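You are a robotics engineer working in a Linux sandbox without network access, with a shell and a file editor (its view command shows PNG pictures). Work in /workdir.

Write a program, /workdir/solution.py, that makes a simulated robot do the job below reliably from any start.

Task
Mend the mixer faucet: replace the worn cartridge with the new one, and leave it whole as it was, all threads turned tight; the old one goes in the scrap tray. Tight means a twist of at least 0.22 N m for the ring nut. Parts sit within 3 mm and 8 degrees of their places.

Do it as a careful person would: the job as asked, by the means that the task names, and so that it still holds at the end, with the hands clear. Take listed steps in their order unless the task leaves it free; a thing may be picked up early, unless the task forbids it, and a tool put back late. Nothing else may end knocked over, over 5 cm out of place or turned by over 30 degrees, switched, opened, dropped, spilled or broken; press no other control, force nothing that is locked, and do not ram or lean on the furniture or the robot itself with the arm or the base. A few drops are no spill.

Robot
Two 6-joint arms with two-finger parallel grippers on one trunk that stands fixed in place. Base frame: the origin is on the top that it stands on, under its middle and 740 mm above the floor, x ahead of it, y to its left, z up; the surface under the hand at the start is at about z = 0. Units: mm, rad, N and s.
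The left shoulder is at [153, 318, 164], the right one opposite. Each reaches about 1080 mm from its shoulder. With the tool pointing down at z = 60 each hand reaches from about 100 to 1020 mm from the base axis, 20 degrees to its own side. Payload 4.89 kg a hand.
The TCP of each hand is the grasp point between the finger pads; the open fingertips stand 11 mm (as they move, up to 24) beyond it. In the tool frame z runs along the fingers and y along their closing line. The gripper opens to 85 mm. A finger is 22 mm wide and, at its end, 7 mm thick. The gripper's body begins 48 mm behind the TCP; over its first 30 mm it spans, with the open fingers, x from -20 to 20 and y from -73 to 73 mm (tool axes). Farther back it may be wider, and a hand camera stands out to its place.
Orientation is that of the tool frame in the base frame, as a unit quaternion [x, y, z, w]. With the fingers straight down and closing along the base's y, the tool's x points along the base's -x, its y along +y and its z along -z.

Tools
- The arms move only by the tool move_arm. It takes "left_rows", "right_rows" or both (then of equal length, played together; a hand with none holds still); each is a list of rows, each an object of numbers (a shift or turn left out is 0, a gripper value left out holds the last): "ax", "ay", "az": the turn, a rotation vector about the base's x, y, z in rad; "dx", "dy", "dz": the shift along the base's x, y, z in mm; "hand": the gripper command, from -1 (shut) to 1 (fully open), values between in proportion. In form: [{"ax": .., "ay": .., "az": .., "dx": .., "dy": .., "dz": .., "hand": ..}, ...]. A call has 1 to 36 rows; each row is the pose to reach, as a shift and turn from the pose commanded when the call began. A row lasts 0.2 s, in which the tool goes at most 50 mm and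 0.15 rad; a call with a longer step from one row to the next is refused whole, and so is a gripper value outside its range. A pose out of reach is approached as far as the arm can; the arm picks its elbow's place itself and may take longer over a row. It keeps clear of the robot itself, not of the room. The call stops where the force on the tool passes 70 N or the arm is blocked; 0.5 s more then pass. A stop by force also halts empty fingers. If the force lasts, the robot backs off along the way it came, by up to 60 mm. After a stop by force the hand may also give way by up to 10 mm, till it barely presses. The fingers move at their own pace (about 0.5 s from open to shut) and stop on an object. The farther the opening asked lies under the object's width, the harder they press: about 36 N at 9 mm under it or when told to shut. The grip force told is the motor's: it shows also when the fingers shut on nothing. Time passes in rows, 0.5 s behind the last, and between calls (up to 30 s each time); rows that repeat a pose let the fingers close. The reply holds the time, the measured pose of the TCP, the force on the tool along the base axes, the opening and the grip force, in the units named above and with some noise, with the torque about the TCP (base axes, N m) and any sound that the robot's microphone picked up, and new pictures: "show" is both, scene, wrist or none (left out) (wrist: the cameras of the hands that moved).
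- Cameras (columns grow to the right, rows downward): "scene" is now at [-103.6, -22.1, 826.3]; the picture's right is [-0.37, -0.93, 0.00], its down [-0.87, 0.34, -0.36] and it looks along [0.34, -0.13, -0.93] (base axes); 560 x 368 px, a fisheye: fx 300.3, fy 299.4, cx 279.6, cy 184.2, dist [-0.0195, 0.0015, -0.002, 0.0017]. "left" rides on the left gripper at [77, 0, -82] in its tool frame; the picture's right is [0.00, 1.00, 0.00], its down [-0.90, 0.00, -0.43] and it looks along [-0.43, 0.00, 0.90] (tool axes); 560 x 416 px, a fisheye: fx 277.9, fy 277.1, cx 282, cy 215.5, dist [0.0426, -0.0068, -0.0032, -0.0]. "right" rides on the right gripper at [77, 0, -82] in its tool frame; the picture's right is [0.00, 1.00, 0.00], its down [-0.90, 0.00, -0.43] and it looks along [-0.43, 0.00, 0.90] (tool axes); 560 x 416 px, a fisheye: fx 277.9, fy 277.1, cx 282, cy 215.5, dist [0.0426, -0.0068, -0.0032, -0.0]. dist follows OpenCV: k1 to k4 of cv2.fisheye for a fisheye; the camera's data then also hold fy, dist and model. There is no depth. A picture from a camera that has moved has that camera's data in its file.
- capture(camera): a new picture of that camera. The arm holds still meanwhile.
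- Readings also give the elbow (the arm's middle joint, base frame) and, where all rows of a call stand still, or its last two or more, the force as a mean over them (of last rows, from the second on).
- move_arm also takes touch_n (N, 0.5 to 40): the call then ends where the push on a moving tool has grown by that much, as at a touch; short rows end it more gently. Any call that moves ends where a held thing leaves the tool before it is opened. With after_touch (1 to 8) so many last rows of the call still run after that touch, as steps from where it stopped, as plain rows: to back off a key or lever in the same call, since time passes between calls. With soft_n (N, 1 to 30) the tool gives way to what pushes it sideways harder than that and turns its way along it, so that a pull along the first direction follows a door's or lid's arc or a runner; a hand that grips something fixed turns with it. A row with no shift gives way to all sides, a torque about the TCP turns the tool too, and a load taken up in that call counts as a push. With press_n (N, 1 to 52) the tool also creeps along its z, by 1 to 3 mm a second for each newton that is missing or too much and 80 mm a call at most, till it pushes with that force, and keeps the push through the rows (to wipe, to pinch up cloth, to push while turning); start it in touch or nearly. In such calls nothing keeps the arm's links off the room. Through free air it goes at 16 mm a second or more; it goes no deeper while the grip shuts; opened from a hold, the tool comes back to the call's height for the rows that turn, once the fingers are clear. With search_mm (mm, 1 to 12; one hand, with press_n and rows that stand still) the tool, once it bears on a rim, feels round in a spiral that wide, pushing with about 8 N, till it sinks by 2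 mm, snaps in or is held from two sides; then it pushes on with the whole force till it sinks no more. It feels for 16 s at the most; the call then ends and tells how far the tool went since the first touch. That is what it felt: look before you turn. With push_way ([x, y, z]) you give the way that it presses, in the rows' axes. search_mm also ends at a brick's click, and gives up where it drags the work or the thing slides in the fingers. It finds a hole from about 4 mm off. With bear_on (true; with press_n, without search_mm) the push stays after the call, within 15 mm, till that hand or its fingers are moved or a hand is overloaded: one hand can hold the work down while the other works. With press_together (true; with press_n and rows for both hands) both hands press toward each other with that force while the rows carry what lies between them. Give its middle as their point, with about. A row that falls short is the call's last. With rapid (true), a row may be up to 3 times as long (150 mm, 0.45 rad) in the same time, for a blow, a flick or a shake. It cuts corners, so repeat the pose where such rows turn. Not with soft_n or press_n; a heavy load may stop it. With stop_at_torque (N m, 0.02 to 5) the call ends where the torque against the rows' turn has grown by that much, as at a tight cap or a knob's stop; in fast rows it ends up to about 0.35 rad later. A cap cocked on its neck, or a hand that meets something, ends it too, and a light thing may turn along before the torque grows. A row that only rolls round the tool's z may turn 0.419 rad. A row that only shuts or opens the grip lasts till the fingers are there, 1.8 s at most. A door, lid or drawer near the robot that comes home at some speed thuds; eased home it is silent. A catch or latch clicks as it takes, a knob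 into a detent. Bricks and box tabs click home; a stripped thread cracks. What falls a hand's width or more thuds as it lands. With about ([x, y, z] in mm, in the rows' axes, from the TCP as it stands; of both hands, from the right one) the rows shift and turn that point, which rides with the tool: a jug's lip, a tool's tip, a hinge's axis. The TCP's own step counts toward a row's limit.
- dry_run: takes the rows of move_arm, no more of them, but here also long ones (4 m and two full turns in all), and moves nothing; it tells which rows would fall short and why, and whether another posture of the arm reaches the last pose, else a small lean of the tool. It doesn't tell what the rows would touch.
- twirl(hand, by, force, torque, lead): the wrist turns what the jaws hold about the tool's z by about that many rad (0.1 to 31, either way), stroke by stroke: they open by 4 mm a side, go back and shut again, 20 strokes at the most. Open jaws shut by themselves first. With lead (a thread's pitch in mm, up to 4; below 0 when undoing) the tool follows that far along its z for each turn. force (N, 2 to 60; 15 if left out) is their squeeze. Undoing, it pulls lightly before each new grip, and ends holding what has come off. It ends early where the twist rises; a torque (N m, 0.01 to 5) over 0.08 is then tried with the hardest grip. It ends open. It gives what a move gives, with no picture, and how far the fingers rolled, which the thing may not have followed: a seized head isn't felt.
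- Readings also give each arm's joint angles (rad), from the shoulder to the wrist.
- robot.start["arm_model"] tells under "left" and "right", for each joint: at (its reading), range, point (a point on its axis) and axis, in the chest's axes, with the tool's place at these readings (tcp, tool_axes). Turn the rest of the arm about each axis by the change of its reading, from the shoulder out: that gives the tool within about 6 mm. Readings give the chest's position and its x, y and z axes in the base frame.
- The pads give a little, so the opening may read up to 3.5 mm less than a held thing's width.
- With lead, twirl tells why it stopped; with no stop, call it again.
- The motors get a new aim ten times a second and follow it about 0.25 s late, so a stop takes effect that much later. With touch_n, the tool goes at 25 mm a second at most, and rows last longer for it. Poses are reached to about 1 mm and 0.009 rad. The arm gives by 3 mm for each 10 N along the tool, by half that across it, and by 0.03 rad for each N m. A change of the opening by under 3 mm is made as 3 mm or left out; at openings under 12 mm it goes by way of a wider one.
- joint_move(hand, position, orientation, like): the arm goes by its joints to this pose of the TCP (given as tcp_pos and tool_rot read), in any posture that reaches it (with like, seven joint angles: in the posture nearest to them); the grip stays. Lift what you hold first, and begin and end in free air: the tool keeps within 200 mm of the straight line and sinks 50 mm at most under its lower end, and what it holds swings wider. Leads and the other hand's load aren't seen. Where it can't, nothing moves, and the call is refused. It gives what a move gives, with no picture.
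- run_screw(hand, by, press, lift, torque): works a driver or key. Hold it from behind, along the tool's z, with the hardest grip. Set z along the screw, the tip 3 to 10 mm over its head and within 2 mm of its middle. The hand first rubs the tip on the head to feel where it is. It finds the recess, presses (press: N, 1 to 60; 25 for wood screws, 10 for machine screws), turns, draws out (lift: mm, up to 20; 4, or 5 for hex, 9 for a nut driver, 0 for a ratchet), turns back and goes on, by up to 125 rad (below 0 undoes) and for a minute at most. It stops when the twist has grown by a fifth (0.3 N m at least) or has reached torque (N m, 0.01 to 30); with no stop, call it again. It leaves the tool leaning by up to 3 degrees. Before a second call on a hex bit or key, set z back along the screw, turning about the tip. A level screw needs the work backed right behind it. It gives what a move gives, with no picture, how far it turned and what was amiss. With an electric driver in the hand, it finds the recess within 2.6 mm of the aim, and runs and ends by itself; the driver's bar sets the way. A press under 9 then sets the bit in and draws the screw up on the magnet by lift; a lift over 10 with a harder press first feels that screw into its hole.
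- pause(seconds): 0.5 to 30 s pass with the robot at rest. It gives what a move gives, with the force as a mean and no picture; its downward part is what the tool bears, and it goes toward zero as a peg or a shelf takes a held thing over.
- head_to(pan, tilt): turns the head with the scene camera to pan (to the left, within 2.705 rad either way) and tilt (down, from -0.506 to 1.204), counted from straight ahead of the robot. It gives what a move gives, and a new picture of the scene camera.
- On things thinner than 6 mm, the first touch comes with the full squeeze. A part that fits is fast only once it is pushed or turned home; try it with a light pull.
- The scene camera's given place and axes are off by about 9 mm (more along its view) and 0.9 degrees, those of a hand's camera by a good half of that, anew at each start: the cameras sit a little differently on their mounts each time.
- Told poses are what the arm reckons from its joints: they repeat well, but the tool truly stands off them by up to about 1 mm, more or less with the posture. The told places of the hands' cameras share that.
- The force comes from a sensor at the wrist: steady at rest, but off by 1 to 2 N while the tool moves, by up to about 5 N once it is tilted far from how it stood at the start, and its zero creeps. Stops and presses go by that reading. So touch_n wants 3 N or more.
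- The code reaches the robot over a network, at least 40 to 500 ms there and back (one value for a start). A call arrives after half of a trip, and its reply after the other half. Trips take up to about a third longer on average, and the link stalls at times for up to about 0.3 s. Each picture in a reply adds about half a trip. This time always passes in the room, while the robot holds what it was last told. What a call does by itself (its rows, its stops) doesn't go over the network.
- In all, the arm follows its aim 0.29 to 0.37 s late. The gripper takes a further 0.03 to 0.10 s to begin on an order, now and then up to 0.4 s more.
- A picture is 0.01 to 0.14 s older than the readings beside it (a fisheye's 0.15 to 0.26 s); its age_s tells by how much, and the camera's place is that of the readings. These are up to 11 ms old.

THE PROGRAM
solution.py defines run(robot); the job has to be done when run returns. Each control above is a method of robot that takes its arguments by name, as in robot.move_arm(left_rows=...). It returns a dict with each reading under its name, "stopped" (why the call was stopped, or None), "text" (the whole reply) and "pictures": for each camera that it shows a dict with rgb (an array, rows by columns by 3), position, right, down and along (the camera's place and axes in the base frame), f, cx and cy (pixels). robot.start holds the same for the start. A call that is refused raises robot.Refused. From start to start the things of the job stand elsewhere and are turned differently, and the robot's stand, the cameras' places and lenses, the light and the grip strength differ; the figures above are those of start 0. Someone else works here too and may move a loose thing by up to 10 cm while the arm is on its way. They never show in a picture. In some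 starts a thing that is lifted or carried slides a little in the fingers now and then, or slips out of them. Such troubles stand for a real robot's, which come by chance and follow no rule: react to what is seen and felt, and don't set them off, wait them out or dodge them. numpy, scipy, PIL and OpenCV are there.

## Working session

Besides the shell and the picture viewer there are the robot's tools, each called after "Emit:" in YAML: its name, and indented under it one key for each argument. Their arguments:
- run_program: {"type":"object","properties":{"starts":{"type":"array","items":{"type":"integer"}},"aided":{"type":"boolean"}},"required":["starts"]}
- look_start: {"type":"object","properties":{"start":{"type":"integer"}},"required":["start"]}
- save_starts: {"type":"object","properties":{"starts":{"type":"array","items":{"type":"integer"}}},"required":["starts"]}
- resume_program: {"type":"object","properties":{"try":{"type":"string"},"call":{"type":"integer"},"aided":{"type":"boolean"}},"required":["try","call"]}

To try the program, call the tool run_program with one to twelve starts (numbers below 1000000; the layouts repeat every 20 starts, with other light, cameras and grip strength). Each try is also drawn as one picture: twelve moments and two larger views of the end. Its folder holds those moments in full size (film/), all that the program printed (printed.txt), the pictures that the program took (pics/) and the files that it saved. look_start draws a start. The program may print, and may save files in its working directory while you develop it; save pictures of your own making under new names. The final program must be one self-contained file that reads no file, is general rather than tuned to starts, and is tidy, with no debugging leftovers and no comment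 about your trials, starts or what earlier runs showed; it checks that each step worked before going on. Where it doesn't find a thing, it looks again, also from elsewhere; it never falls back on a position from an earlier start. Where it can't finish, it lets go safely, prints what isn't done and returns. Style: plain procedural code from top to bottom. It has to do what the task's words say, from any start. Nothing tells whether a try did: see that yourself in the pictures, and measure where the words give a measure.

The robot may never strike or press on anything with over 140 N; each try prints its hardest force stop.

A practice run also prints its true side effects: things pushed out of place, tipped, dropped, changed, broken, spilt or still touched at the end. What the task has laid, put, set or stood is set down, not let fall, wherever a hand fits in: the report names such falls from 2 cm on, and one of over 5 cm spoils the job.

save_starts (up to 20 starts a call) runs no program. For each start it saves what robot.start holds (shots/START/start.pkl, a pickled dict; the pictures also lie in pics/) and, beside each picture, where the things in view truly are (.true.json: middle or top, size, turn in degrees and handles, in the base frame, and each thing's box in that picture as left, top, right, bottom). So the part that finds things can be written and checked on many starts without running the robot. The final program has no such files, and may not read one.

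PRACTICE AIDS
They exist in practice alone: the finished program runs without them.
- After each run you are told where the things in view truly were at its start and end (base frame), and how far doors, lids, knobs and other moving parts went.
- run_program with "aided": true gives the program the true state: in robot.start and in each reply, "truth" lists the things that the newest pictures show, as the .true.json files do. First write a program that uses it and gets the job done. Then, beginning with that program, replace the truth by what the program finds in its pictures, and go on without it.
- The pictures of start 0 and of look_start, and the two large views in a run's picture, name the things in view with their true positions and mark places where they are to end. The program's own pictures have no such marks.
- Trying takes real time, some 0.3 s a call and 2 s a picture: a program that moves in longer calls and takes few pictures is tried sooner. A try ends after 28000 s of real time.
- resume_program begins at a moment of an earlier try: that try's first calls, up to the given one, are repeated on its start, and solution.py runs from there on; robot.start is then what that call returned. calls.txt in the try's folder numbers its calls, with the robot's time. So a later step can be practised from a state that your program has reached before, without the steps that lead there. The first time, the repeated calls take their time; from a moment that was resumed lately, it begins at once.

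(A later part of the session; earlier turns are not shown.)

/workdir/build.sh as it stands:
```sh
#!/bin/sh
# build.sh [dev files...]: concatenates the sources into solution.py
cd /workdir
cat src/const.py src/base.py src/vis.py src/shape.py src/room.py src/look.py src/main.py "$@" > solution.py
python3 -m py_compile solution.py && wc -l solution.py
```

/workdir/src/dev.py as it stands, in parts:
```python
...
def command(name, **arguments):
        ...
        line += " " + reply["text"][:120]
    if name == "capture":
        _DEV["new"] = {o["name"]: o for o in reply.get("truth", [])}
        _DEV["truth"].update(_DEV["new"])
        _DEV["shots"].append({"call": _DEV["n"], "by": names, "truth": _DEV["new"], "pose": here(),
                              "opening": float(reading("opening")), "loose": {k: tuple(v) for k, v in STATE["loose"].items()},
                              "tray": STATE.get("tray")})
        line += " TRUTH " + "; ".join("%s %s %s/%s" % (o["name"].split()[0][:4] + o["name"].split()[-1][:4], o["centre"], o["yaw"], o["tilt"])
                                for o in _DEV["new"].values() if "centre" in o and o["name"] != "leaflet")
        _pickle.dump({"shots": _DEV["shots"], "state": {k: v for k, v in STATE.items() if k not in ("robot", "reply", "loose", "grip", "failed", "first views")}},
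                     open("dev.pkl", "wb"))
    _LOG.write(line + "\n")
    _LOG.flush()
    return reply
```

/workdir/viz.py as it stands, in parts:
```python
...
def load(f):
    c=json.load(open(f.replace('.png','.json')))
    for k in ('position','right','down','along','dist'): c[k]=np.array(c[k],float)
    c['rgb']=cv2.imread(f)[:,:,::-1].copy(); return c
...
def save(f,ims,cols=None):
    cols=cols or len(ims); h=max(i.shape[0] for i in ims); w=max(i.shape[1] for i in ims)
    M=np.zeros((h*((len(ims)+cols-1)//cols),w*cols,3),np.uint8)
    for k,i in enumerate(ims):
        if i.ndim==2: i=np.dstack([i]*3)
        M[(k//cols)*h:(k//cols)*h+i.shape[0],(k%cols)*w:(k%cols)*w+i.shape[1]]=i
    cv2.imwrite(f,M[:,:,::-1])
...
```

Emit:
run_program:
  starts: [203,204,206,209,211,212,215,216,200,201,217,218]

```text
start 203: the program ran to its end; ended at 809 s after 441 calls; force stops 0; side effects: none; picture: runs/025_start203/film.png
truly, at the start (base frame, mm): new cartridge middle [108.0, -103.0, 36.0], turned 100.0 degrees; faucet lever middle [332.0, 80.0, 156.0], turned -90.0 degrees; faucet dome middle [370.0, 80.0, 124.0], turned -90.0 degrees; scrap top [226.0, 47.0, 4.0], turned -97.0 degrees; leaflet middle [656.0, 310.0, 133.0], turned -86.0 degrees
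truly, at the end (base frame, mm): new cartridge middle [370.0, 80.0, 126.0], turned 90.0 degrees; faucet lever middle [333.0, 80.0, 157.0], turned -90.0 degrees; faucet dome middle [370.0, 80.0, 124.0], turned -90.0 degrees; worn cartridge middle [226.0, 46.0, 40.0], turned 157.0 degrees; scrap top [226.0, 47.0, 4.0], turned -97.0 degrees; scrap tray middle [226.0, 47.0, 11.0], turned -97.0 degrees
Trying again: the hand was stopped on its way, or lost what it held
Trying again: the ring nut caught on something or slipped out of the fingers
Trying again: the hand was stopped on its way, or lost what it held
The faucet is mended.

start 204: the program ran to its end; ended at 523 s after 317 calls; force stops 0; side effects: none; picture: runs/025_start204/film.png
truly, at the start (base frame, mm): new cartridge middle [194.0, 24.0, 36.0], turned -19.0 degrees; faucet lever middle [332.0, 130.0, 156.0], turned -90.0 degrees; faucet dome middle [370.0, 130.0, 124.0], turned -90.0 degrees; scrap top [400.0, -70.0, 4.0], turned -90.0 degrees; scrap tray middle [400.0, -70.0, 11.0], turned -90.0 degrees; leaflet middle [677.0, 332.0, 133.0], turned -93.0 degrees
truly, at the end (base frame, mm): new cartridge middle [370.0, 130.0, 126.0], turned -90.0 degrees; faucet lever middle [332.0, 130.0, 157.0], turned -90.0 degrees; faucet dome middle [370.0, 130.0, 124.0], turned -90.0 degrees; worn cartridge middle [400.0, -71.0, 40.0], turned -135.0 degrees; scrap top [400.0, -70.0, 4.0], turned -90.0 degrees; scrap tray middle [400.0, -70.0, 11.0], turned -90.0 degrees
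The faucet is mended.

start 206: the program ran to its end; ended at 563 s after 318 calls; force stops 0; side effects: none; picture: runs/025_start206/film.png
truly, at the start (base frame, mm): new cartridge middle [130.0, -90.0, 36.0], turned 171.0 degrees; faucet lever middle [332.0, 80.0, 156.0], turned -90.0 degrees; faucet dome middle [370.0, 80.0, 124.0], turned -90.0 degrees; scrap top [370.0, -124.0, 4.0], turned -102.0 degrees; leaflet middle [581.0, 314.0, 133.0], turned -95.0 degrees; scrap tray middle [370.0, -124.0, 11.0], turned -102.0 degrees
truly, at the end (base frame, mm): new cartridge middle [370.0, 80.0, 126.0], turned 90.0 degrees; faucet lever middle [332.0, 80.0, 156.0], turned -90.0 degrees; faucet dome middle [370.0, 80.0, 124.0], turned -90.0 degrees; worn cartridge middle [370.0, -121.0, 40.0], turned -135.0 degrees; scrap top [370.0, -124.0, 4.0], turned -102.0 degrees; scrap tray middle [370.0, -124.0, 11.0], turned -102.0 degrees
The faucet is mended.

start 209: the program ran to its end; ended at 548 s after 306 calls; force stops 0; side effects: none; picture: runs/025_start209/film.png
truly, at the start (base frame, mm): new cartridge middle [261.0, -1.0, 36.0], turned 153.0 degrees; faucet lever middle [332.0, 80.0, 156.0], turned -90.0 degrees; faucet dome middle [370.0, 80.0, 124.0], turned -90.0 degrees; scrap top [331.0, -161.0, 4.0], turned 64.0 degrees; leaflet middle [602.0, 161.0, 133.0], turned -89.0 degrees; scrap tray middle [331.0, -161.0, 11.0], turned 64.0 degrees
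truly, at the end (base frame, mm): new cartridge middle [370.0, 80.0, 126.0], turned 90.0 degrees; faucet lever middle [332.0, 80.0, 157.0], turned -90.0 degrees; faucet dome middle [370.0, 80.0, 124.0], turned -89.0 degrees; worn cartridge middle [330.0, -161.0, 40.0], turned -135.0 degrees; scrap top [331.0, -161.0, 4.0], turned 64.0 degrees; scrap tray middle [331.0, -161.0, 11.0], turned 64.0 degrees
The faucet is mended.

start 211: the program ran to its end; ended at 795 s after 445 calls; force stops 0; side effects: none; picture: runs/025_start211/film.png
truly, at the start (base frame, mm): new cartridge middle [212.0, -105.0, 36.0], turned -63.0 degrees; faucet lever middle [332.0, 30.0, 156.0], turned -90.0 degrees; faucet dome middle [370.0, 30.0, 124.0], turned -90.0 degrees; scrap top [400.0, -170.0, 4.0], turned -90.0 degrees; leaflet middle [638.0, 85.0, 133.0], turned -96.0 degrees; scrap tray middle [400.0, -170.0, 11.0], turned -90.0 degrees
truly, at the end (base frame, mm): new cartridge middle [370.0, 30.0, 126.0], turned -90.0 degrees; faucet lever middle [332.0, 30.0, 156.0], turned -90.0 degrees; faucet dome middle [370.0, 30.0, 124.0], turned -89.0 degrees; worn cartridge middle [402.0, -170.0, 40.0], turned -85.0 degrees; scrap top [400.0, -170.0, 4.0], turned -90.0 degrees; scrap tray middle [400.0, -170.0, 11.0], turned -90.0 degrees; leaflet middle [654.0, 84.0, 133.0], turned -97.0 degrees
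Trying again: the hand was stopped on its way, or lost what it held
Trying again: the hand was stopped on its way, or lost what it held
The faucet is mended.

start 212: the program ran to its end; ended at 529 s after 327 calls; force stops 0; side effects: none; picture: runs/025_start212/film.png
truly, at the start (base frame, mm): new cartridge middle [100.0, 45.0, 36.0], turned 20.0 degrees; faucet lever middle [332.0, 130.0, 156.0], turned -90.0 degrees; faucet dome middle [370.0, 130.0, 124.0], turned -90.0 degrees; scrap top [400.0, -70.0, 4.0], turned -90.0 degrees; leaflet middle [610.0, 324.0, 133.0], turned -95.0 degrees; scrap tray middle [400.0, -70.0, 11.0], turned -90.0 degrees
truly, at the end (base frame, mm): new cartridge middle [370.0, 130.0, 126.0], turned -89.0 degrees; faucet lever middle [332.0, 129.0, 156.0], turned -89.0 degrees; faucet dome middle [370.0, 130.0, 124.0], turned -91.0 degrees; worn cartridge middle [399.0, -68.0, 40.0], turned -135.0 degrees; scrap top [400.0, -70.0, 4.0], turned -90.0 degrees; scrap tray middle [400.0, -70.0, 11.0], turned -90.0 degrees
Trying again: the fingers missed the lever
The faucet is mended.

start 215: the program ran to its end; ended at 515 s after 309 calls; force stops 0; side effects: none; picture: runs/025_start215/film.png
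truly, at the start (base frame, mm): new cartridge middle [262.0, -183.0, 36.0], turned -95.0 degrees; faucet lever middle [332.0, 30.0, 156.0], turned -90.0 degrees; faucet dome middle [370.0, 30.0, 124.0], turned -90.0 degrees; scrap top [223.0, -18.0, 4.0], turned -140.0 degrees; leaflet middle [664.0, 213.0, 133.0], turned -82.0 degrees
truly, at the end (base frame, mm): new cartridge middle [370.0, 30.0, 126.0], turned -90.0 degrees; faucet lever middle [332.0, 30.0, 157.0], turned -90.0 degrees; faucet dome middle [370.0, 30.0, 124.0], turned -91.0 degrees; worn cartridge middle [223.0, -19.0, 40.0], turned -180.0 degrees; scrap top [223.0, -18.0, 4.0], turned -140.0 degrees; scrap tray middle [223.0, -18.0, 11.0], turned -140.0 degrees
The faucet is mended.

start 216: the program ran to its end; ended at 509 s after 310 calls; force stops 0; side effects: none; picture: runs/025_start216/film.png
truly, at the start (base frame, mm): new cartridge middle [131.0, -45.0, 36.0], turned -73.0 degrees; faucet lever middle [332.0, 80.0, 156.0], turned -90.0 degrees; faucet dome middle [370.0, 80.0, 124.0], turned -90.0 degrees; scrap top [400.0, -120.0, 4.0], turned -90.0 degrees; leaflet middle [646.0, 293.0, 133.0], turned -103.0 degrees; scrap tray middle [400.0, -120.0, 11.0], turned -90.0 degrees
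truly, at the end (base frame, mm): new cartridge middle [370.0, 80.0, 126.0], turned -90.0 degrees; faucet lever middle [332.0, 80.0, 157.0], turned -90.0 degrees; faucet dome middle [370.0, 80.0, 124.0], turned -90.0 degrees; worn cartridge middle [399.0, -122.0, 40.0], turned -135.0 degrees; scrap top [400.0, -120.0, 4.0], turned -90.0 degrees; scrap tray middle [400.0, -120.0, 11.0], turned -90.0 degrees
The faucet is mended.

start 200: the program ran to its end; ended at 597 s after 372 calls; force stops 0; side effects: none; picture: runs/025_start200/film.png
truly, at the start (base frame, mm): new cartridge middle [98.0, 8.0, 36.0], turned -36.0 degrees; faucet lever middle [232.0, 180.0, 156.0], turned -90.0 degrees; faucet dome middle [270.0, 180.0, 124.0], turned -90.0 degrees; scrap top [300.0, -20.0, 4.0], turned -90.0 degrees; leaflet middle [556.0, 459.0, 133.0], turned -99.0 degrees; scrap tray middle [300.0, -20.0, 11.0], turned -90.0 degrees
truly, at the end (base frame, mm): new cartridge middle [270.0, 180.0, 126.0], turned -91.0 degrees; faucet lever middle [232.0, 180.0, 157.0], turned -91.0 degrees; faucet dome middle [270.0, 180.0, 124.0], turned -89.0 degrees; worn cartridge middle [297.0, -19.0, 40.0], turned -113.0 degrees; scrap top [300.0, -20.0, 4.0], turned -90.0 degrees; scrap tray middle [300.0, -20.0, 11.0], turned -90.0 degrees
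Trying again: the hand was stopped on its way, or lost what it held
Trying again: the ring nut slipped out of the fingers
The faucet is mended.

start 201: the program ran to its end; ended at 561 s after 319 calls; force stops 0; side effects: none; picture: runs/025_start201/film.png
truly, at the start (base frame, mm): new cartridge middle [95.0, -2.0, 36.0], turned -102.0 degrees; faucet lever middle [332.0, 130.0, 156.0], turned -90.0 degrees; faucet dome middle [370.0, 130.0, 124.0], turned -90.0 degrees; scrap top [400.0, -70.0, 4.0], turned -90.0 degrees; scrap tray middle [400.0, -70.0, 11.0], turned -90.0 degrees; leaflet middle [662.0, 187.0, 133.0], turned -97.0 degrees
truly, at the end (base frame, mm): new cartridge middle [370.0, 130.0, 126.0], turned -90.0 degrees; faucet lever middle [332.0, 130.0, 156.0], turned -90.0 degrees; faucet dome middle [370.0, 130.0, 124.0], turned -91.0 degrees; worn cartridge middle [399.0, -67.0, 40.0], turned -135.0 degrees; scrap top [400.0, -70.0, 4.0], turned -90.0 degrees; scrap tray middle [400.0, -70.0, 11.0], turned -90.0 degrees; leaflet middle [662.0, 187.0, 133.0], turned -97.0 degrees
The faucet is mended.

start 217: the program ran to its end; ended at 538 s after 335 calls; force stops 0; side effects: none; picture: runs/025_start217/film.png
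truly, at the start (base frame, mm): new cartridge middle [54.0, 127.0, 36.0], turned -110.0 degrees; faucet lever middle [182.0, 180.0, 156.0], turned -90.0 degrees; faucet dome middle [220.0, 180.0, 124.0], turned -90.0 degrees; scrap top [177.0, -11.0, 4.0], turned -85.0 degrees; leaflet middle [461.0, 480.0, 133.0], turned -99.0 degrees
truly, at the end (base frame, mm): faucet lever middle [182.0, 180.0, 157.0], turned -90.0 degrees; faucet dome middle [220.0, 180.0, 124.0], turned -90.0 degrees; worn cartridge middle [178.0, -10.0, 40.0], turned -112.0 degrees; scrap top [177.0, -11.0, 4.0], turned -85.0 degrees; scrap tray middle [177.0, -11.0, 11.0], turned -85.0 degrees
The faucet is mended.

start 218: the program ran to its end; ended at 590 s after 374 calls; force stops 0; side effects: none; picture: runs/025_start218/film.png
truly, at the start (base frame, mm): new cartridge middle [154.0, -267.0, 36.0], turned -119.0 degrees; faucet lever middle [282.0, -20.0, 156.0], turned -90.0 degrees; faucet dome middle [320.0, -20.0, 124.0], turned -90.0 degrees; scrap top [350.0, -220.0, 4.0], turned -90.0 degrees; leaflet middle [570.0, 81.0, 133.0], turned -75.0 degrees
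truly, at the end (base frame, mm): new cartridge middle [320.0, -20.0, 126.0], turned -91.0 degrees; faucet lever middle [282.0, -19.0, 157.0], turned -91.0 degrees; faucet dome middle [320.0, -20.0, 124.0], turned -91.0 degrees; worn cartridge middle [348.0, -220.0, 40.0], turned -135.0 degrees; scrap top [350.0, -220.0, 4.0], turned -90.0 degrees; scrap tray middle [350.0, -220.0, 11.0], turned -90.0 degrees
The faucet is mended.
```

```bash
cd /workdir && cp solution.py old/solution_run025.py; ls runs/025_start211 runs/025_start211/film; wc -l runs/025_start211/calls.txt; head -c 900 runs/025_start211/calls.txt; ls runs/025_start211/pics | wc -l
```

```text
runs/025_start211:
calls.txt
film
film.png
pics
printed.txt
solution.py

runs/025_start211/film:
00_0s.png
01_26s.png
02_67s.png
03_92s.png
04_140s.png
05_181s.png
06_252s.png
07_320s.png
08_450s.png
09_562s.png
10_734s.png
11_795s.png
445 runs/025_start211/calls.txt
1 1.4 s move_arm
2 4.4 s move_arm
3 6.7 s move_arm
4 9.3 s move_arm
5 9.5 s dry_run
6 9.7 s dry_run
7 11.3 s move_arm
8 11.5 s capture
9 11.8 s dry_run
10 12.0 s dry_run
11 14.2 s move_arm
12 14.4 s capture
13 14.7 s dry_run
14 14.9 s dry_run
15 17.8 s move_arm
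16 17.9 s capture
17 18.2 s dry_run
18 18.4 s dry_run
19 25.5 s move_arm
20 25.7 s capture
21 26.0 s dry_run
22 26.2 s dry_run
23 33.6 s move_arm
24 33.8 s capture
25 34.1 s dry_run
26 34.2 s dry_run
27 34.4 s dry_run
28 34.6 s dry_run
29 42.5 s move_arm
30 42.6 s capture
31 43.3 s dry_run
32 46.1 s move_arm
33 46.3 s capture
34 46.5 s dry_run
35 50.6 s move_arm
36 50.7 s capture
37 51.0 s dry_run
38 55.1 s move_arm
39 55.3 s capture
40 57.2 s dry_run
41 57.4 s dry_run
42 59.7 s move_arm
43 59.8 s capture
44 60.5 s dry_run
45 60.7 s dry_run
46 62.4 s move_arm
47 62.6 s capture
48 63.3 s dry_run
49 63.5 s dry_run
50 66.5 s move_arm76
```

View /workdir/runs/025_start211/film.png

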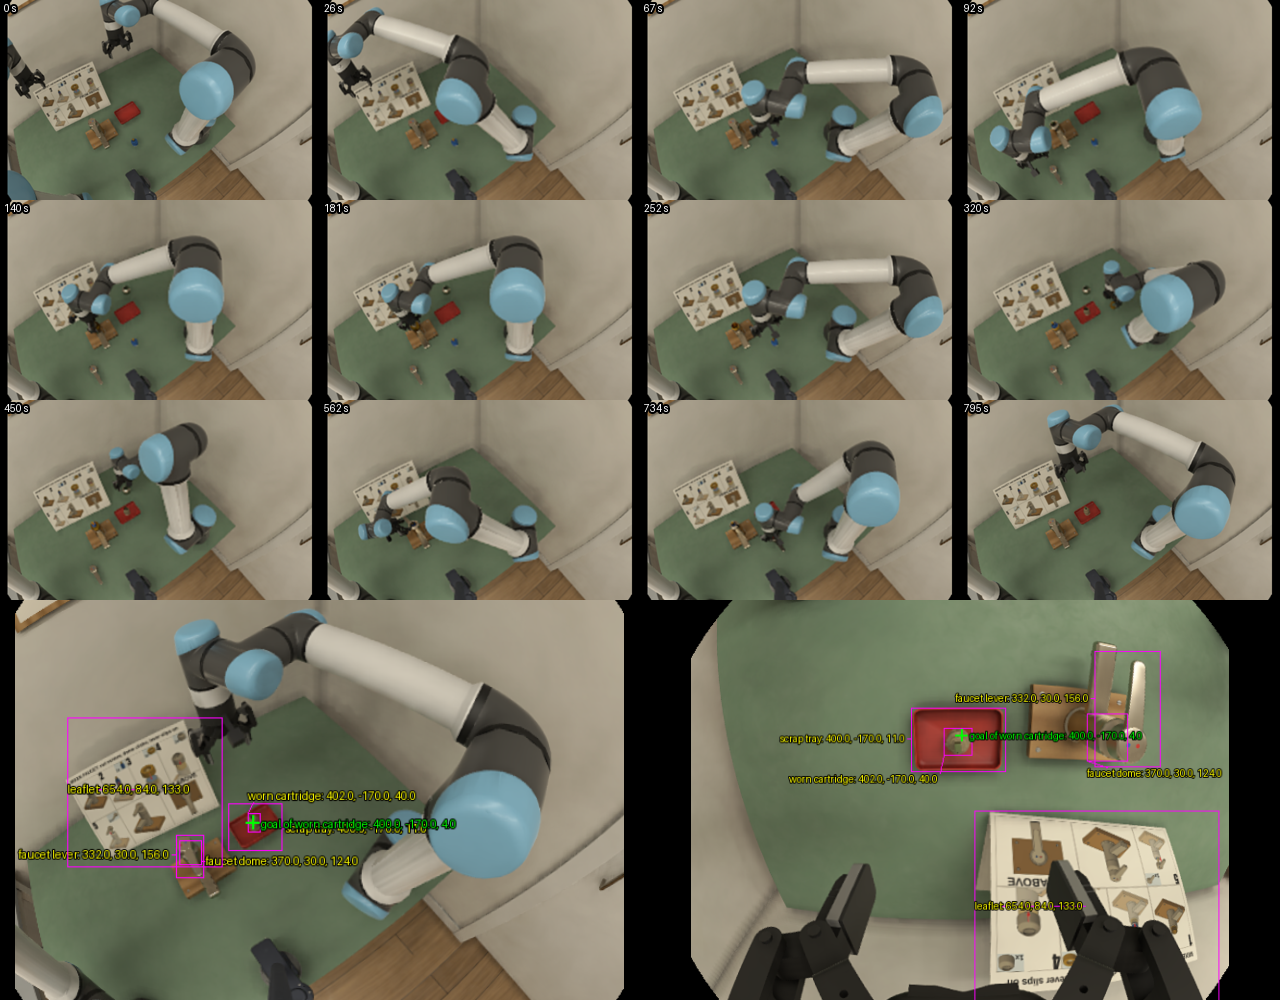

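View /workdir/runs/025_start217/film.png

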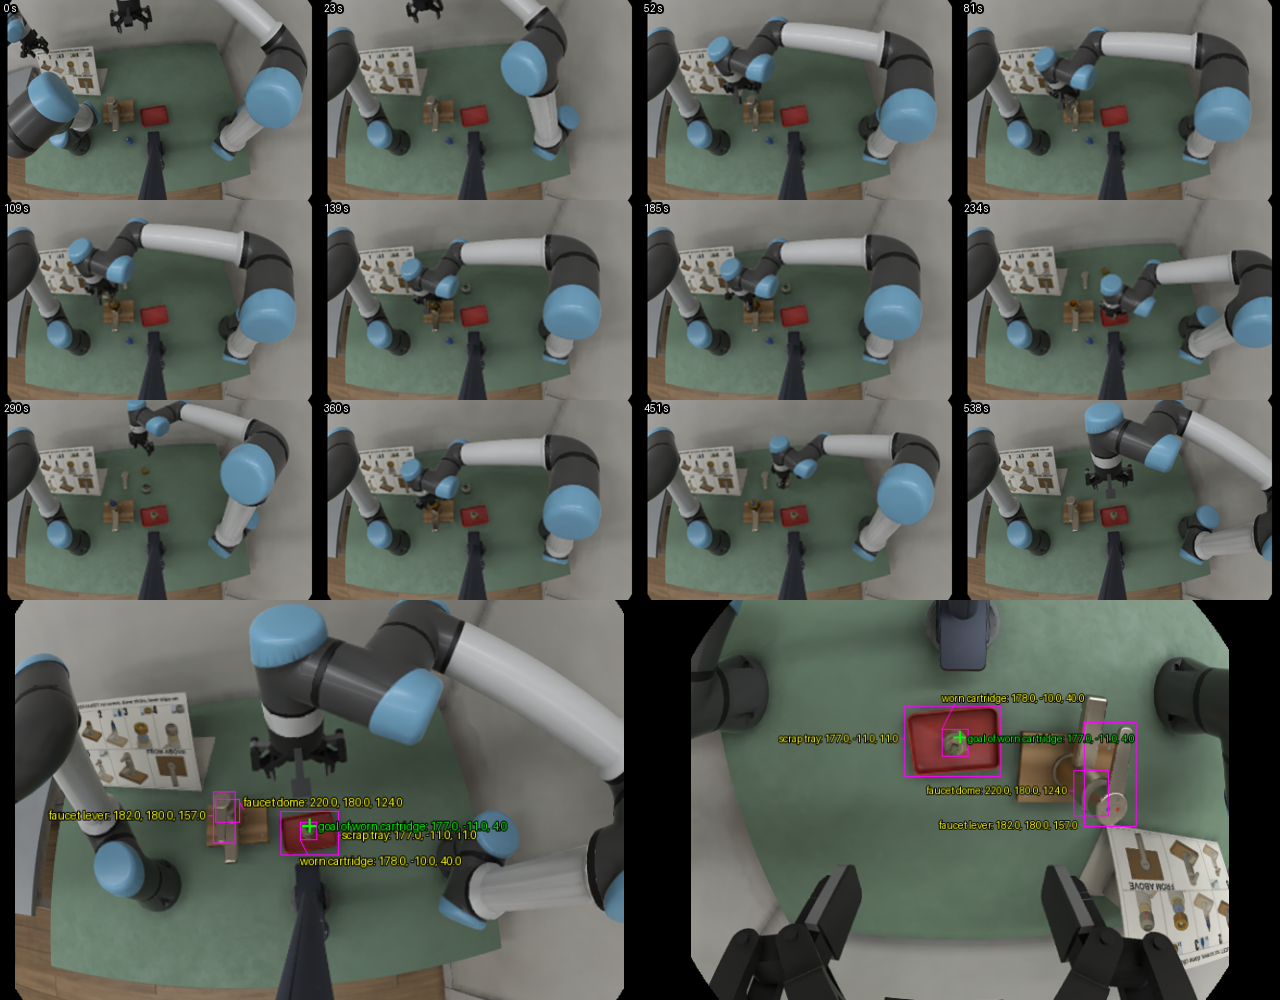

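```bash
cd /workdir && python3 - <<'E'
import glob, numpy as np, cv2
from PIL import Image
fs=sorted(glob.glob('runs/025_start211/film/*.png'))
ims=[np.array(Image.open(f).convert('RGB')) for f in fs]
print(ims[0].shape)
h,w=ims[0].shape[:2]
tiles=[cv2.resize(im[int(h*.22):int(h*.75),int(w*.05):int(w*.5)],None,fx=1.3,fy=1.3) for im in ims]
for t,f in zip(tiles,fs): cv2.putText(t,f.split('_')[-1][:-4],(3,14),0,0.5,(255,0,0),1)
for t in tiles:
    cv2.line(t,(0,150),(t.shape[1],150),(255,255,0),1)
Image.fromarray(np.vstack([np.hstack(tiles[i:i+4]) for i in (0,4,8)])).save('tmp/f211.png')
E
ls runs/025_start211/pics | grep png | tr '\n' ' '
```

```text
(400, 640, 3)
000_left.png 000_right.png 000_scene.png 009_right.png 014_right.png 019_right.png 024_right.png 029_right.png 036_right.png 039_right.png 043_right.png 046_right.png 051_right.png 056_right.png 060_right.png 081_right.png 100_right.png 161_right.png 172_right.png 183_right.png 187_right.png 220_right.png 287_right.png 321_right.png 340_right.png 344_right.png 348_right.png 352_right.png 379_right.png 383_right.png 387_right.png 391_right.png 409_right.png 413_right.png 458_right.png 462_right.png 489_right.png 493_right.png 
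```

View /workdir/tmp/f211.png

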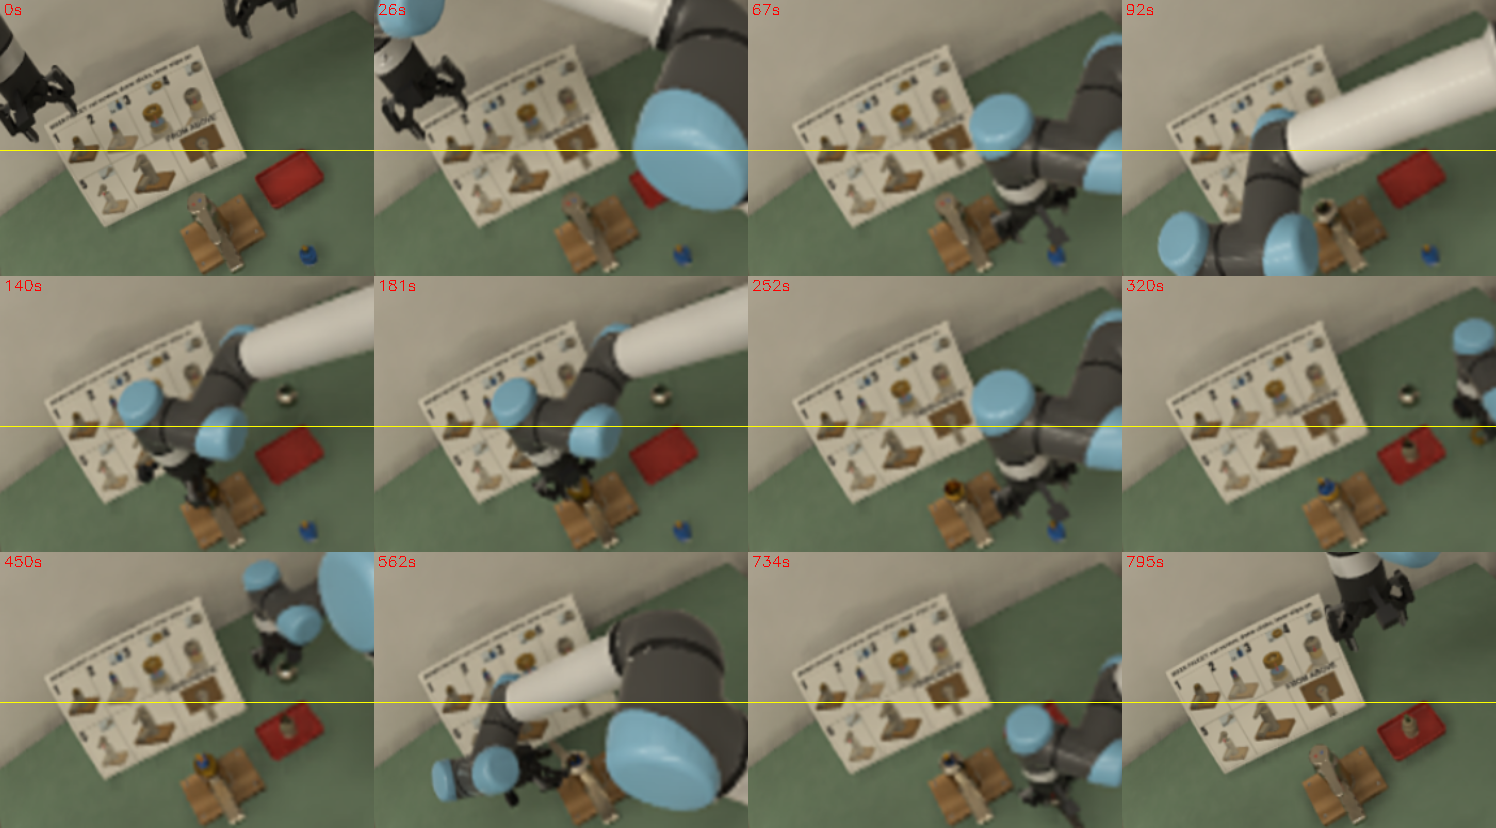

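```bash
cd /workdir && sed -i 's/ if "centre" in o and o\["name"\] != "leaflet")/ if "centre" in o)/' src/dev.py && ./build.sh src/dev.py
```

```text
1500 solution.py
```

Emit:
run_program:
  starts: [211]
  aided: true

```text
start 211: the program ran to its end; ended at 603 s after 342 calls; force stops 0; side effects: none; picture: runs/026_start211/film.png
truly, at the start (base frame, mm): new cartridge middle [212.0, -105.0, 36.0], turned -63.0 degrees; faucet lever middle [332.0, 30.0, 156.0], turned -90.0 degrees; faucet dome middle [370.0, 30.0, 124.0], turned -90.0 degrees; scrap top [400.0, -170.0, 4.0], turned -90.0 degrees; leaflet middle [638.0, 85.0, 133.0], turned -96.0 degrees; scrap tray middle [400.0, -170.0, 11.0], turned -90.0 degrees
truly, at the end (base frame, mm): new cartridge middle [370.0, 30.0, 126.0], turned -90.0 degrees; faucet lever middle [332.0, 30.0, 156.0], turned -90.0 degrees; faucet dome middle [370.0, 30.0, 124.0], turned -91.0 degrees; worn cartridge middle [403.0, -170.0, 40.0], turned -128.0 degrees; scrap top [400.0, -170.0, 4.0], turned -90.0 degrees; scrap tray middle [400.0, -170.0, 11.0], turned -90.0 degrees; leaflet middle [638.0, 85.0, 133.0], turned -96.0 degrees
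Trying again: the fingers missed the ring nut
Trying again: the fingers missed the ring nut
The faucet is mended.
```

```bash
cd /workdir && awk '$2>440 && $2<640' runs/025_start211/calls.txt | awk '{printf "%s:%s:%s ", $1,$2,substr($4,1,3)}' | fold -w 200; echo; python3 - <<'E'
import json, numpy as np, cv2
from PIL import Image
ids=['321','340','344','348','352','379']
tiles=[]
for i in ids:
    im=np.array(Image.open(f'/workdir/runs/025_start211/pics/{i}_right.png').convert('RGB'))
    j=json.load(open(f'/workdir/runs/025_start211/pics/{i}_right.json'))
    print(i,j.get('position'))
    cv2.putText(im,i,(5,20),0,0.7,(255,0,0),2); tiles.append(im)
Image.fromarray(np.vstack([np.hstack(tiles[:3]),np.hstack(tiles[3:])])).save('/workdir/tmp/p211.png')
E
```

```text
247:440.4:mov 248:440.5:cap 249:441.2:dry 250:441.4:dry 251:443.0:mov 252:449.9:mov 253:452.1:mov 254:453.4:mov 255:453.6:dry 256:454.8:mov 257:458.4:mov 258:459.7:mov 259:463.9:mov 260:464.1:dry 261:
469.2:mov 262:473.6:mov 263:476.5:mov 264:477.7:mov 265:479.4:mov 266:481.1:mov 267:481.2:dry 268:485.3:mov 269:488.8:mov 270:492.7:mov 271:494.5:mov 272:495.9:mov 273:497.2:mov 274:498.4:mov 275:499.
7:mov 276:499.8:dry 277:500.0:dry 278:502.5:mov 279:502.6:cap 280:503.6:dry 281:503.7:dry 282:505.4:mov 283:512.3:mov 284:514.5:mov 285:515.9:mov 286:520.2:mov 287:520.4:dry 288:523.2:mov 289:523.4:dr
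y 290:525.6:mov 291:528.3:mov 292:529.8:mov 293:531.0:mov 294:531.2:dry 295:531.4:dry 296:534.6:mov 297:534.8:cap 298:535.4:dry 299:535.6:dry 300:540.8:mov 301:541.0:cap 302:543.8:dry 303:544.0:dry 30
4:547.8:mov 305:548.0:cap 306:548.9:dry 307:549.1:dry 308:550.7:mov 309:550.9:cap 310:551.9:dry 311:552.0:dry 312:555.3:mov 313:562.2:mov 314:565.0:mov 315:566.3:mov 316:567.7:mov 317:569.2:mov 318:57
0.2:mov 319:571.5:mov 320:577.1:mov 321:577.6:dry 322:577.7:dry 323:577.9:dry 324:578.1:dry 325:580.5:mov 326:580.6:dry 327:584.7:mov 328:587.3:mov 329:588.8:mov 330:590.0:mov 331:590.2:dry 332:590.4:
dry 333:592.6:mov 334:592.8:cap 335:593.4:dry 336:593.6:dry 337:595.2:mov 338:595.4:cap 339:598.3:dry 340:598.5:dry 341:602.1:mov 342:602.3:cap 343:603.2:dry 344:603.4:dry 345:605.5:mov 346:605.6:cap 
347:606.5:dry 348:606.7:dry 349:609.2:mov 350:617.0:mov 351:618.3:mov 352:619.3:mov 353:625.0:mov 354:625.5:dry 355:625.6:dry 356:632.3:mov 357:636.0:mov 358:637.2:mov 359:639.2:mov 360:639.4:dry 361:
639.6:dry 
321 [286.9, 171.8, 281.5]
340 [457.4, -223.3, 411.2]
344 [363.6, -198.4, 500.7]
348 [400.3, 110.7, 281.4]
352 [398.4, 110.9, 280.6]
379 [322.0, -170.3, 411.0]
```

View /workdir/tmp/p211.png

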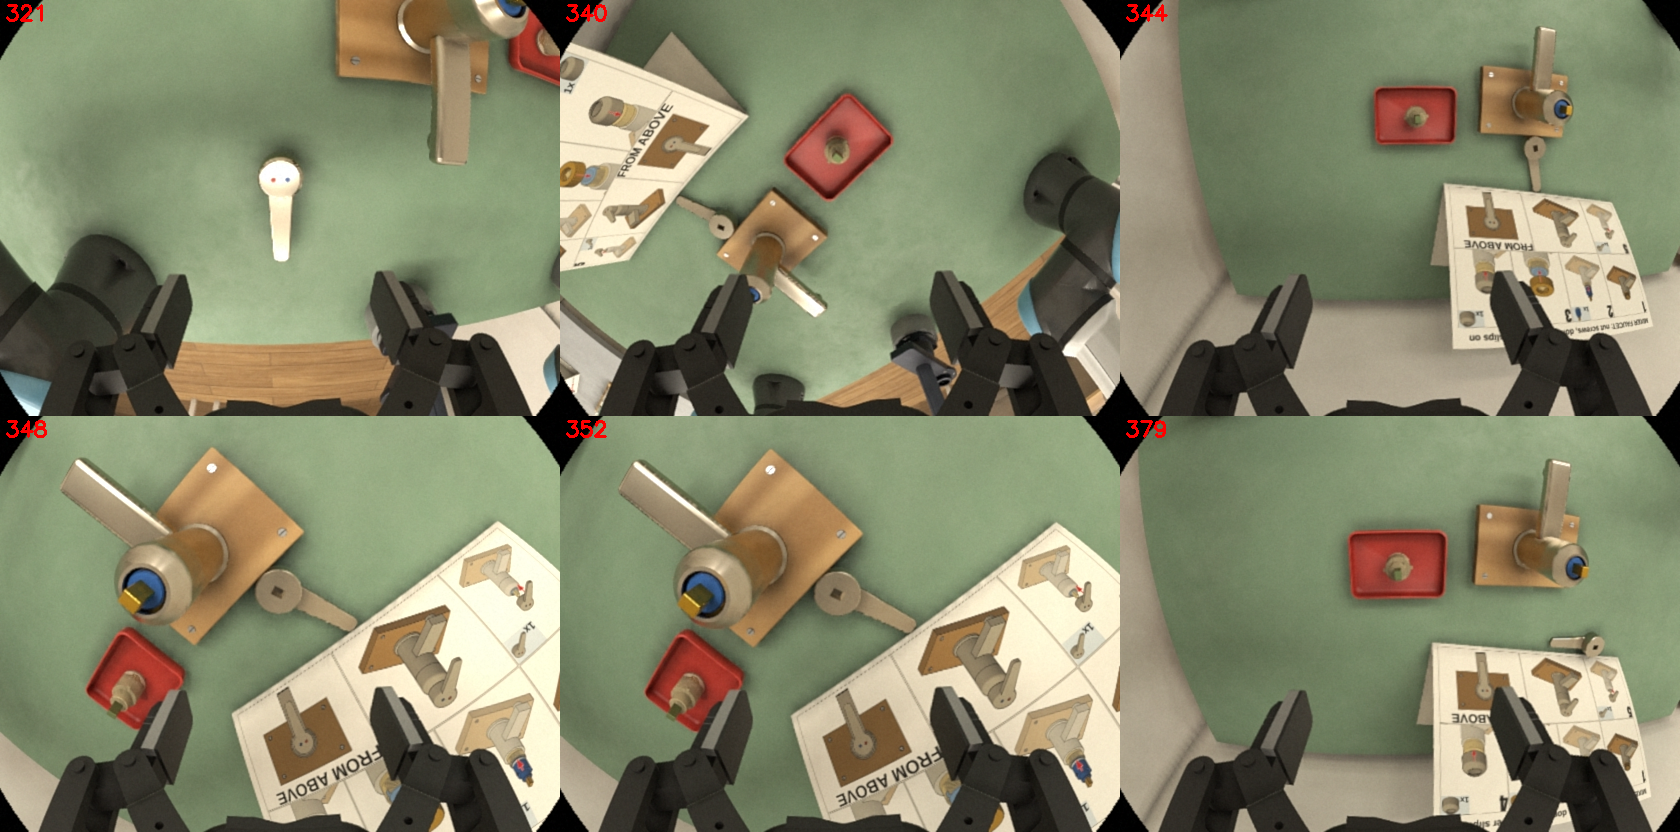

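```bash
cd /workdir && python3 - <<'E'
import json, glob, numpy as np, cv2
from PIL import Image
ref=None
for f in sorted(glob.glob('/workdir/runs/025_start211/pics/*_right.json')):
    j=json.load(open(f)); p=np.array(j['position'])
    if abs(p[2]-501)<5 and abs(p[0]-363)<5 and abs(p[1]+199)<5:
        im=cv2.imread(f.replace('.json','.png'),0).astype(np.float32)
        if ref is None: ref=im
        out=[]
        for name,(y0,y1,x0,x1) in dict(leaflet=(195,260,340,470),tray=(80,150,250,340)).items():
            r=cv2.matchTemplate(im[y0-12:y1+12,x0-12:x1+12],ref[y0:y1,x0:x1],cv2.TM_CCOEFF_NORMED)
            i=np.unravel_index(r.argmax(),r.shape); out.append((name,int(i[0])-12,int(i[1])-12,round(float(r.max()),2)))
        print(f[-14:],p,out)
E
```

```text
009_right.json [ 363.6 -199.4  501.1] [('leaflet', 0, 0, 1.0), ('tray', 0, 0, 1.0)]
056_right.json [ 363.6 -199.7  501. ] [('leaflet', 1, 0, 0.98), ('tray', 0, 1, 0.98)]
344_right.json [ 363.6 -198.4  500.7] [('leaflet', 4, 0, 0.97), ('tray', 0, 1, 0.85)]
383_right.json [ 364.3 -198.5  501. ] [('leaflet', 7, 0, 0.98), ('tray', 0, 1, 0.86)]
```

Emit:
run_program:
  starts: [300,301,302,303,304,305,306,307,308,309,310,311]

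```text
start 300: the program ran to its end; ended at 700 s after 445 calls; force stops 0; side effects: none; picture: runs/027_start300/film.png
truly, at the start (base frame, mm): new cartridge middle [98.0, 8.0, 36.0], turned -36.0 degrees; faucet lever middle [232.0, 180.0, 156.0], turned -90.0 degrees; faucet dome middle [270.0, 180.0, 124.0], turned -90.0 degrees; scrap top [300.0, -20.0, 4.0], turned -90.0 degrees; leaflet middle [556.0, 459.0, 133.0], turned -99.0 degrees; scrap tray middle [300.0, -20.0, 11.0], turned -90.0 degrees
truly, at the end (base frame, mm): faucet lever middle [232.0, 180.0, 156.0], turned -91.0 degrees; faucet dome middle [270.0, 180.0, 124.0], turned -91.0 degrees; worn cartridge middle [301.0, -19.0, 40.0], turned -112.0 degrees; scrap top [300.0, -20.0, 4.0], turned -90.0 degrees; scrap tray middle [300.0, -20.0, 11.0], turned -90.0 degrees
Trying again: the dome is not seated
The faucet is mended.

start 301: the program ran to its end; ended at 602 s after 313 calls; force stops 0; side effects: none; picture: runs/027_start301/film.png
truly, at the start (base frame, mm): new cartridge middle [95.0, -2.0, 36.0], turned -102.0 degrees; faucet lever middle [332.0, 130.0, 156.0], turned -90.0 degrees; faucet dome middle [370.0, 130.0, 124.0], turned -90.0 degrees; scrap top [400.0, -70.0, 4.0], turned -90.0 degrees; leaflet middle [663.0, 187.0, 133.0], turned -97.0 degrees; scrap tray middle [400.0, -70.0, 11.0], turned -90.0 degrees
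truly, at the end (base frame, mm): faucet lever middle [332.0, 130.0, 156.0], turned -90.0 degrees; faucet dome middle [370.0, 130.0, 124.0], turned -91.0 degrees; worn cartridge middle [399.0, -68.0, 40.0], turned -135.0 degrees; scrap top [400.0, -70.0, 4.0], turned -90.0 degrees; scrap tray middle [400.0, -70.0, 11.0], turned -90.0 degrees; leaflet middle [663.0, 187.0, 133.0], turned -97.0 degrees
The faucet is mended.

start 302: the program ran to its end; ended at 657 s after 356 calls; force stops 0; side effects: none; picture: runs/027_start302/film.png
truly, at the start (base frame, mm): faucet lever middle [232.0, 80.0, 156.0], turned -90.0 degrees; faucet dome middle [270.0, 80.0, 124.0], turned -90.0 degrees; scrap top [300.0, -120.0, 4.0], turned -90.0 degrees; leaflet middle [487.0, 216.0, 133.0], turned -70.0 degrees; scrap tray middle [300.0, -120.0, 11.0], turned -90.0 degrees
truly, at the end (base frame, mm): faucet lever middle [232.0, 80.0, 157.0], turned -90.0 degrees; faucet dome middle [270.0, 80.0, 124.0], turned -90.0 degrees; worn cartridge middle [300.0, -122.0, 40.0], turned -91.0 degrees; scrap top [300.0, -120.0, 4.0], turned -90.0 degrees; scrap tray middle [300.0, -120.0, 11.0], turned -90.0 degrees
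The faucet is mended.

start 303: the program ran to its end; ended at 555 s after 312 calls; force stops 0; side effects: none; picture: runs/027_start303/film.png
truly, at the start (base frame, mm): new cartridge middle [107.0, -103.0, 36.0], turned 100.0 degrees; faucet lever middle [332.0, 80.0, 156.0], turned -90.0 degrees; faucet dome middle [370.0, 80.0, 124.0], turned -90.0 degrees; scrap top [226.0, 47.0, 4.0], turned -97.0 degrees; leaflet middle [656.0, 310.0, 133.0], turned -86.0 degrees
truly, at the end (base frame, mm): new cartridge middle [370.0, 80.0, 126.0], turned 90.0 degrees; faucet lever middle [332.0, 80.0, 156.0], turned -90.0 degrees; faucet dome middle [370.0, 80.0, 124.0], turned -90.0 degrees; worn cartridge middle [224.0, 47.0, 40.0], turned 158.0 degrees; scrap top [226.0, 47.0, 4.0], turned -97.0 degrees; scrap tray middle [226.0, 47.0, 11.0], turned -97.0 degrees
The faucet is mended.

start 304: the program ran to its end; ended at 655 s after 316 calls; force stops 0; side effects: none; picture: runs/027_start304/film.png
truly, at the start (base frame, mm): new cartridge middle [194.0, 24.0, 36.0], turned -19.0 degrees; faucet lever middle [332.0, 130.0, 156.0], turned -90.0 degrees; faucet dome middle [370.0, 130.0, 124.0], turned -90.0 degrees; scrap top [400.0, -70.0, 4.0], turned -90.0 degrees; scrap tray middle [400.0, -70.0, 11.0], turned -90.0 degrees; leaflet middle [677.0, 332.0, 133.0], turned -93.0 degrees
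truly, at the end (base frame, mm): new cartridge middle [370.0, 130.0, 126.0], turned -90.0 degrees; faucet lever middle [332.0, 130.0, 157.0], turned -90.0 degrees; faucet dome middle [370.0, 130.0, 124.0], turned -90.0 degrees; worn cartridge middle [399.0, -68.0, 40.0], turned -135.0 degrees; scrap top [400.0, -70.0, 4.0], turned -90.0 degrees; scrap tray middle [400.0, -70.0, 11.0], turned -90.0 degrees
The faucet is mended.

start 305: the program ran to its end; ended at 552 s after 324 calls; force stops 0; side effects: none; picture: runs/027_start305/film.png
truly, at the start (base frame, mm): new cartridge middle [300.0, -124.0, 36.0], turned 176.0 degrees; faucet lever middle [332.0, 30.0, 156.0], turned -90.0 degrees; faucet dome middle [370.0, 30.0, 124.0], turned -90.0 degrees; scrap top [400.0, -170.0, 4.0], turned -90.0 degrees; leaflet middle [604.0, 165.0, 133.0], turned -79.0 degrees; scrap tray middle [400.0, -170.0, 11.0], turned -90.0 degrees
truly, at the end (base frame, mm): new cartridge middle [370.0, 30.0, 126.0], turned 90.0 degrees; faucet lever middle [332.0, 30.0, 156.0], turned -90.0 degrees; faucet dome middle [370.0, 30.0, 124.0], turned -89.0 degrees; worn cartridge middle [401.0, -169.0, 40.0], turned -135.0 degrees; scrap top [400.0, -170.0, 4.0], turned -90.0 degrees; scrap tray middle [400.0, -170.0, 11.0], turned -90.0 degrees
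Trying again: the fingers missed the ring nut
The faucet is mended.

start 306: the program ran to its end; ended at 602 s after 316 calls; force stops 0; side effects: none; picture: runs/027_start306/film.png
truly, at the start (base frame, mm): new cartridge middle [130.0, -90.0, 36.0], turned 171.0 degrees; faucet lever middle [332.0, 80.0, 156.0], turned -90.0 degrees; faucet dome middle [370.0, 80.0, 124.0], turned -90.0 degrees; scrap top [370.0, -124.0, 4.0], turned -102.0 degrees; leaflet middle [581.0, 314.0, 133.0], turned -95.0 degrees; scrap tray middle [370.0, -124.0, 11.0], turned -102.0 degrees
truly, at the end (base frame, mm): faucet lever middle [332.0, 80.0, 156.0], turned -90.0 degrees; faucet dome middle [370.0, 80.0, 124.0], turned -90.0 degrees; worn cartridge middle [369.0, -124.0, 40.0], turned -135.0 degrees; scrap top [370.0, -124.0, 4.0], turned -102.0 degrees; scrap tray middle [370.0, -124.0, 11.0], turned -102.0 degrees
The faucet is mended.

start 307: the program ran to its end; ended at 634 s after 377 calls; force stops 0; side effects: none; picture: runs/027_start307/film.png
truly, at the start (base frame, mm): new cartridge middle [87.0, -36.0, 36.0], turned -24.0 degrees; faucet lever middle [232.0, 80.0, 156.0], turned -90.0 degrees; faucet dome middle [270.0, 80.0, 124.0], turned -90.0 degrees; scrap top [278.0, -90.0, 4.0], turned 45.0 degrees; leaflet middle [537.0, 353.0, 133.0], turned -97.0 degrees; scrap tray middle [278.0, -90.0, 11.0], turned 45.0 degrees
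truly, at the end (base frame, mm): new cartridge middle [270.0, 80.0, 126.0], turned -90.0 degrees; faucet lever middle [232.0, 80.0, 156.0], turned -90.0 degrees; faucet dome middle [270.0, 80.0, 124.0], turned -79.0 degrees; worn cartridge middle [279.0, -88.0, 40.0], turned -106.0 degrees; scrap top [278.0, -90.0, 4.0], turned 45.0 degrees; scrap tray middle [278.0, -90.0, 11.0], turned 45.0 degrees
Trying again: the hand was stopped on its way, or lost what it held
Trying again: the new cartridge caught on something or slipped out of the fingers
The faucet is mended.

start 308: the program ran to its end; ended at 524 s after 317 calls; force stops 0; side effects: none; picture: runs/027_start308/film.png
truly, at the start (base frame, mm): new cartridge middle [120.0, -95.0, 36.0], turned -176.0 degrees; faucet lever middle [232.0, 130.0, 156.0], turned -90.0 degrees; faucet dome middle [270.0, 130.0, 124.0], turned -90.0 degrees; scrap top [300.0, -70.0, 4.0], turned -90.0 degrees; leaflet middle [548.0, 424.0, 133.0], turned -99.0 degrees; scrap tray middle [300.0, -70.0, 11.0], turned -90.0 degrees
truly, at the end (base frame, mm): faucet lever middle [232.0, 130.0, 156.0], turned -90.0 degrees; faucet dome middle [270.0, 130.0, 124.0], turned -90.0 degrees; worn cartridge middle [301.0, -71.0, 40.0], turned -113.0 degrees; scrap top [300.0, -70.0, 4.0], turned -90.0 degrees; scrap tray middle [300.0, -70.0, 11.0], turned -90.0 degrees
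The faucet is mended.

start 309: the program ran to its end; ended at 554 s after 323 calls; force stops 0; side effects: none; picture: runs/027_start309/film.png
truly, at the start (base frame, mm): new cartridge middle [261.0, -1.0, 36.0], turned 153.0 degrees; faucet lever middle [332.0, 80.0, 156.0], turned -90.0 degrees; faucet dome middle [370.0, 80.0, 124.0], turned -90.0 degrees; scrap top [331.0, -161.0, 4.0], turned 64.0 degrees; leaflet middle [602.0, 162.0, 133.0], turned -89.0 degrees; scrap tray middle [331.0, -161.0, 11.0], turned 64.0 degrees
truly, at the end (base frame, mm): new cartridge middle [370.0, 80.0, 126.0], turned 90.0 degrees; faucet lever middle [332.0, 80.0, 156.0], turned -90.0 degrees; faucet dome middle [370.0, 80.0, 124.0], turned -90.0 degrees; worn cartridge middle [334.0, -161.0, 40.0], turned -129.0 degrees; scrap top [331.0, -161.0, 4.0], turned 64.0 degrees; scrap tray middle [331.0, -161.0, 11.0], turned 64.0 degrees
Trying again: the fingers missed the dome
The faucet is mended.

start 310: the program ran to its end; ended at 553 s after 321 calls; force stops 0; side effects: none; picture: runs/027_start310/film.png
truly, at the start (base frame, mm): new cartridge middle [254.0, -77.0, 36.0], turned 133.0 degrees; faucet lever middle [282.0, 180.0, 156.0], turned -90.0 degrees; faucet dome middle [320.0, 180.0, 124.0], turned -90.0 degrees; scrap top [228.0, 28.0, 4.0], turned -179.0 degrees; leaflet middle [543.0, 437.0, 133.0], turned -71.0 degrees
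truly, at the end (base frame, mm): new cartridge middle [320.0, 180.0, 126.0], turned 90.0 degrees; faucet lever middle [282.0, 180.0, 156.0], turned -90.0 degrees; faucet dome middle [320.0, 180.0, 124.0], turned -90.0 degrees; worn cartridge middle [228.0, 29.0, 40.0], turned -113.0 degrees; scrap top [228.0, 28.0, 4.0], turned -179.0 degrees; scrap tray middle [228.0, 28.0, 11.0], turned -179.0 degrees
The faucet is mended.

start 311: the program ran to its end; ended at 620 s after 313 calls; force stops 0; side effects: none; picture: runs/027_start311/film.png
truly, at the start (base frame, mm): new cartridge middle [212.0, -105.0, 36.0], turned -63.0 degrees; faucet lever middle [332.0, 30.0, 156.0], turned -90.0 degrees; faucet dome middle [370.0, 30.0, 124.0], turned -90.0 degrees; scrap top [400.0, -170.0, 4.0], turned -90.0 degrees; leaflet middle [638.0, 85.0, 133.0], turned -96.0 degrees; scrap tray middle [400.0, -170.0, 11.0], turned -90.0 degrees
truly, at the end (base frame, mm): new cartridge middle [370.0, 30.0, 126.0], turned -90.0 degrees; faucet lever middle [332.0, 30.0, 157.0], turned -90.0 degrees; faucet dome middle [370.0, 30.0, 124.0], turned -90.0 degrees; worn cartridge middle [400.0, -170.0, 40.0], turned -90.0 degrees; scrap top [400.0, -170.0, 4.0], turned -90.0 degrees; scrap tray middle [400.0, -170.0, 11.0], turned -90.0 degrees; leaflet middle [638.0, 85.0, 133.0], turned -96.0 degrees
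The faucet is mended.
```

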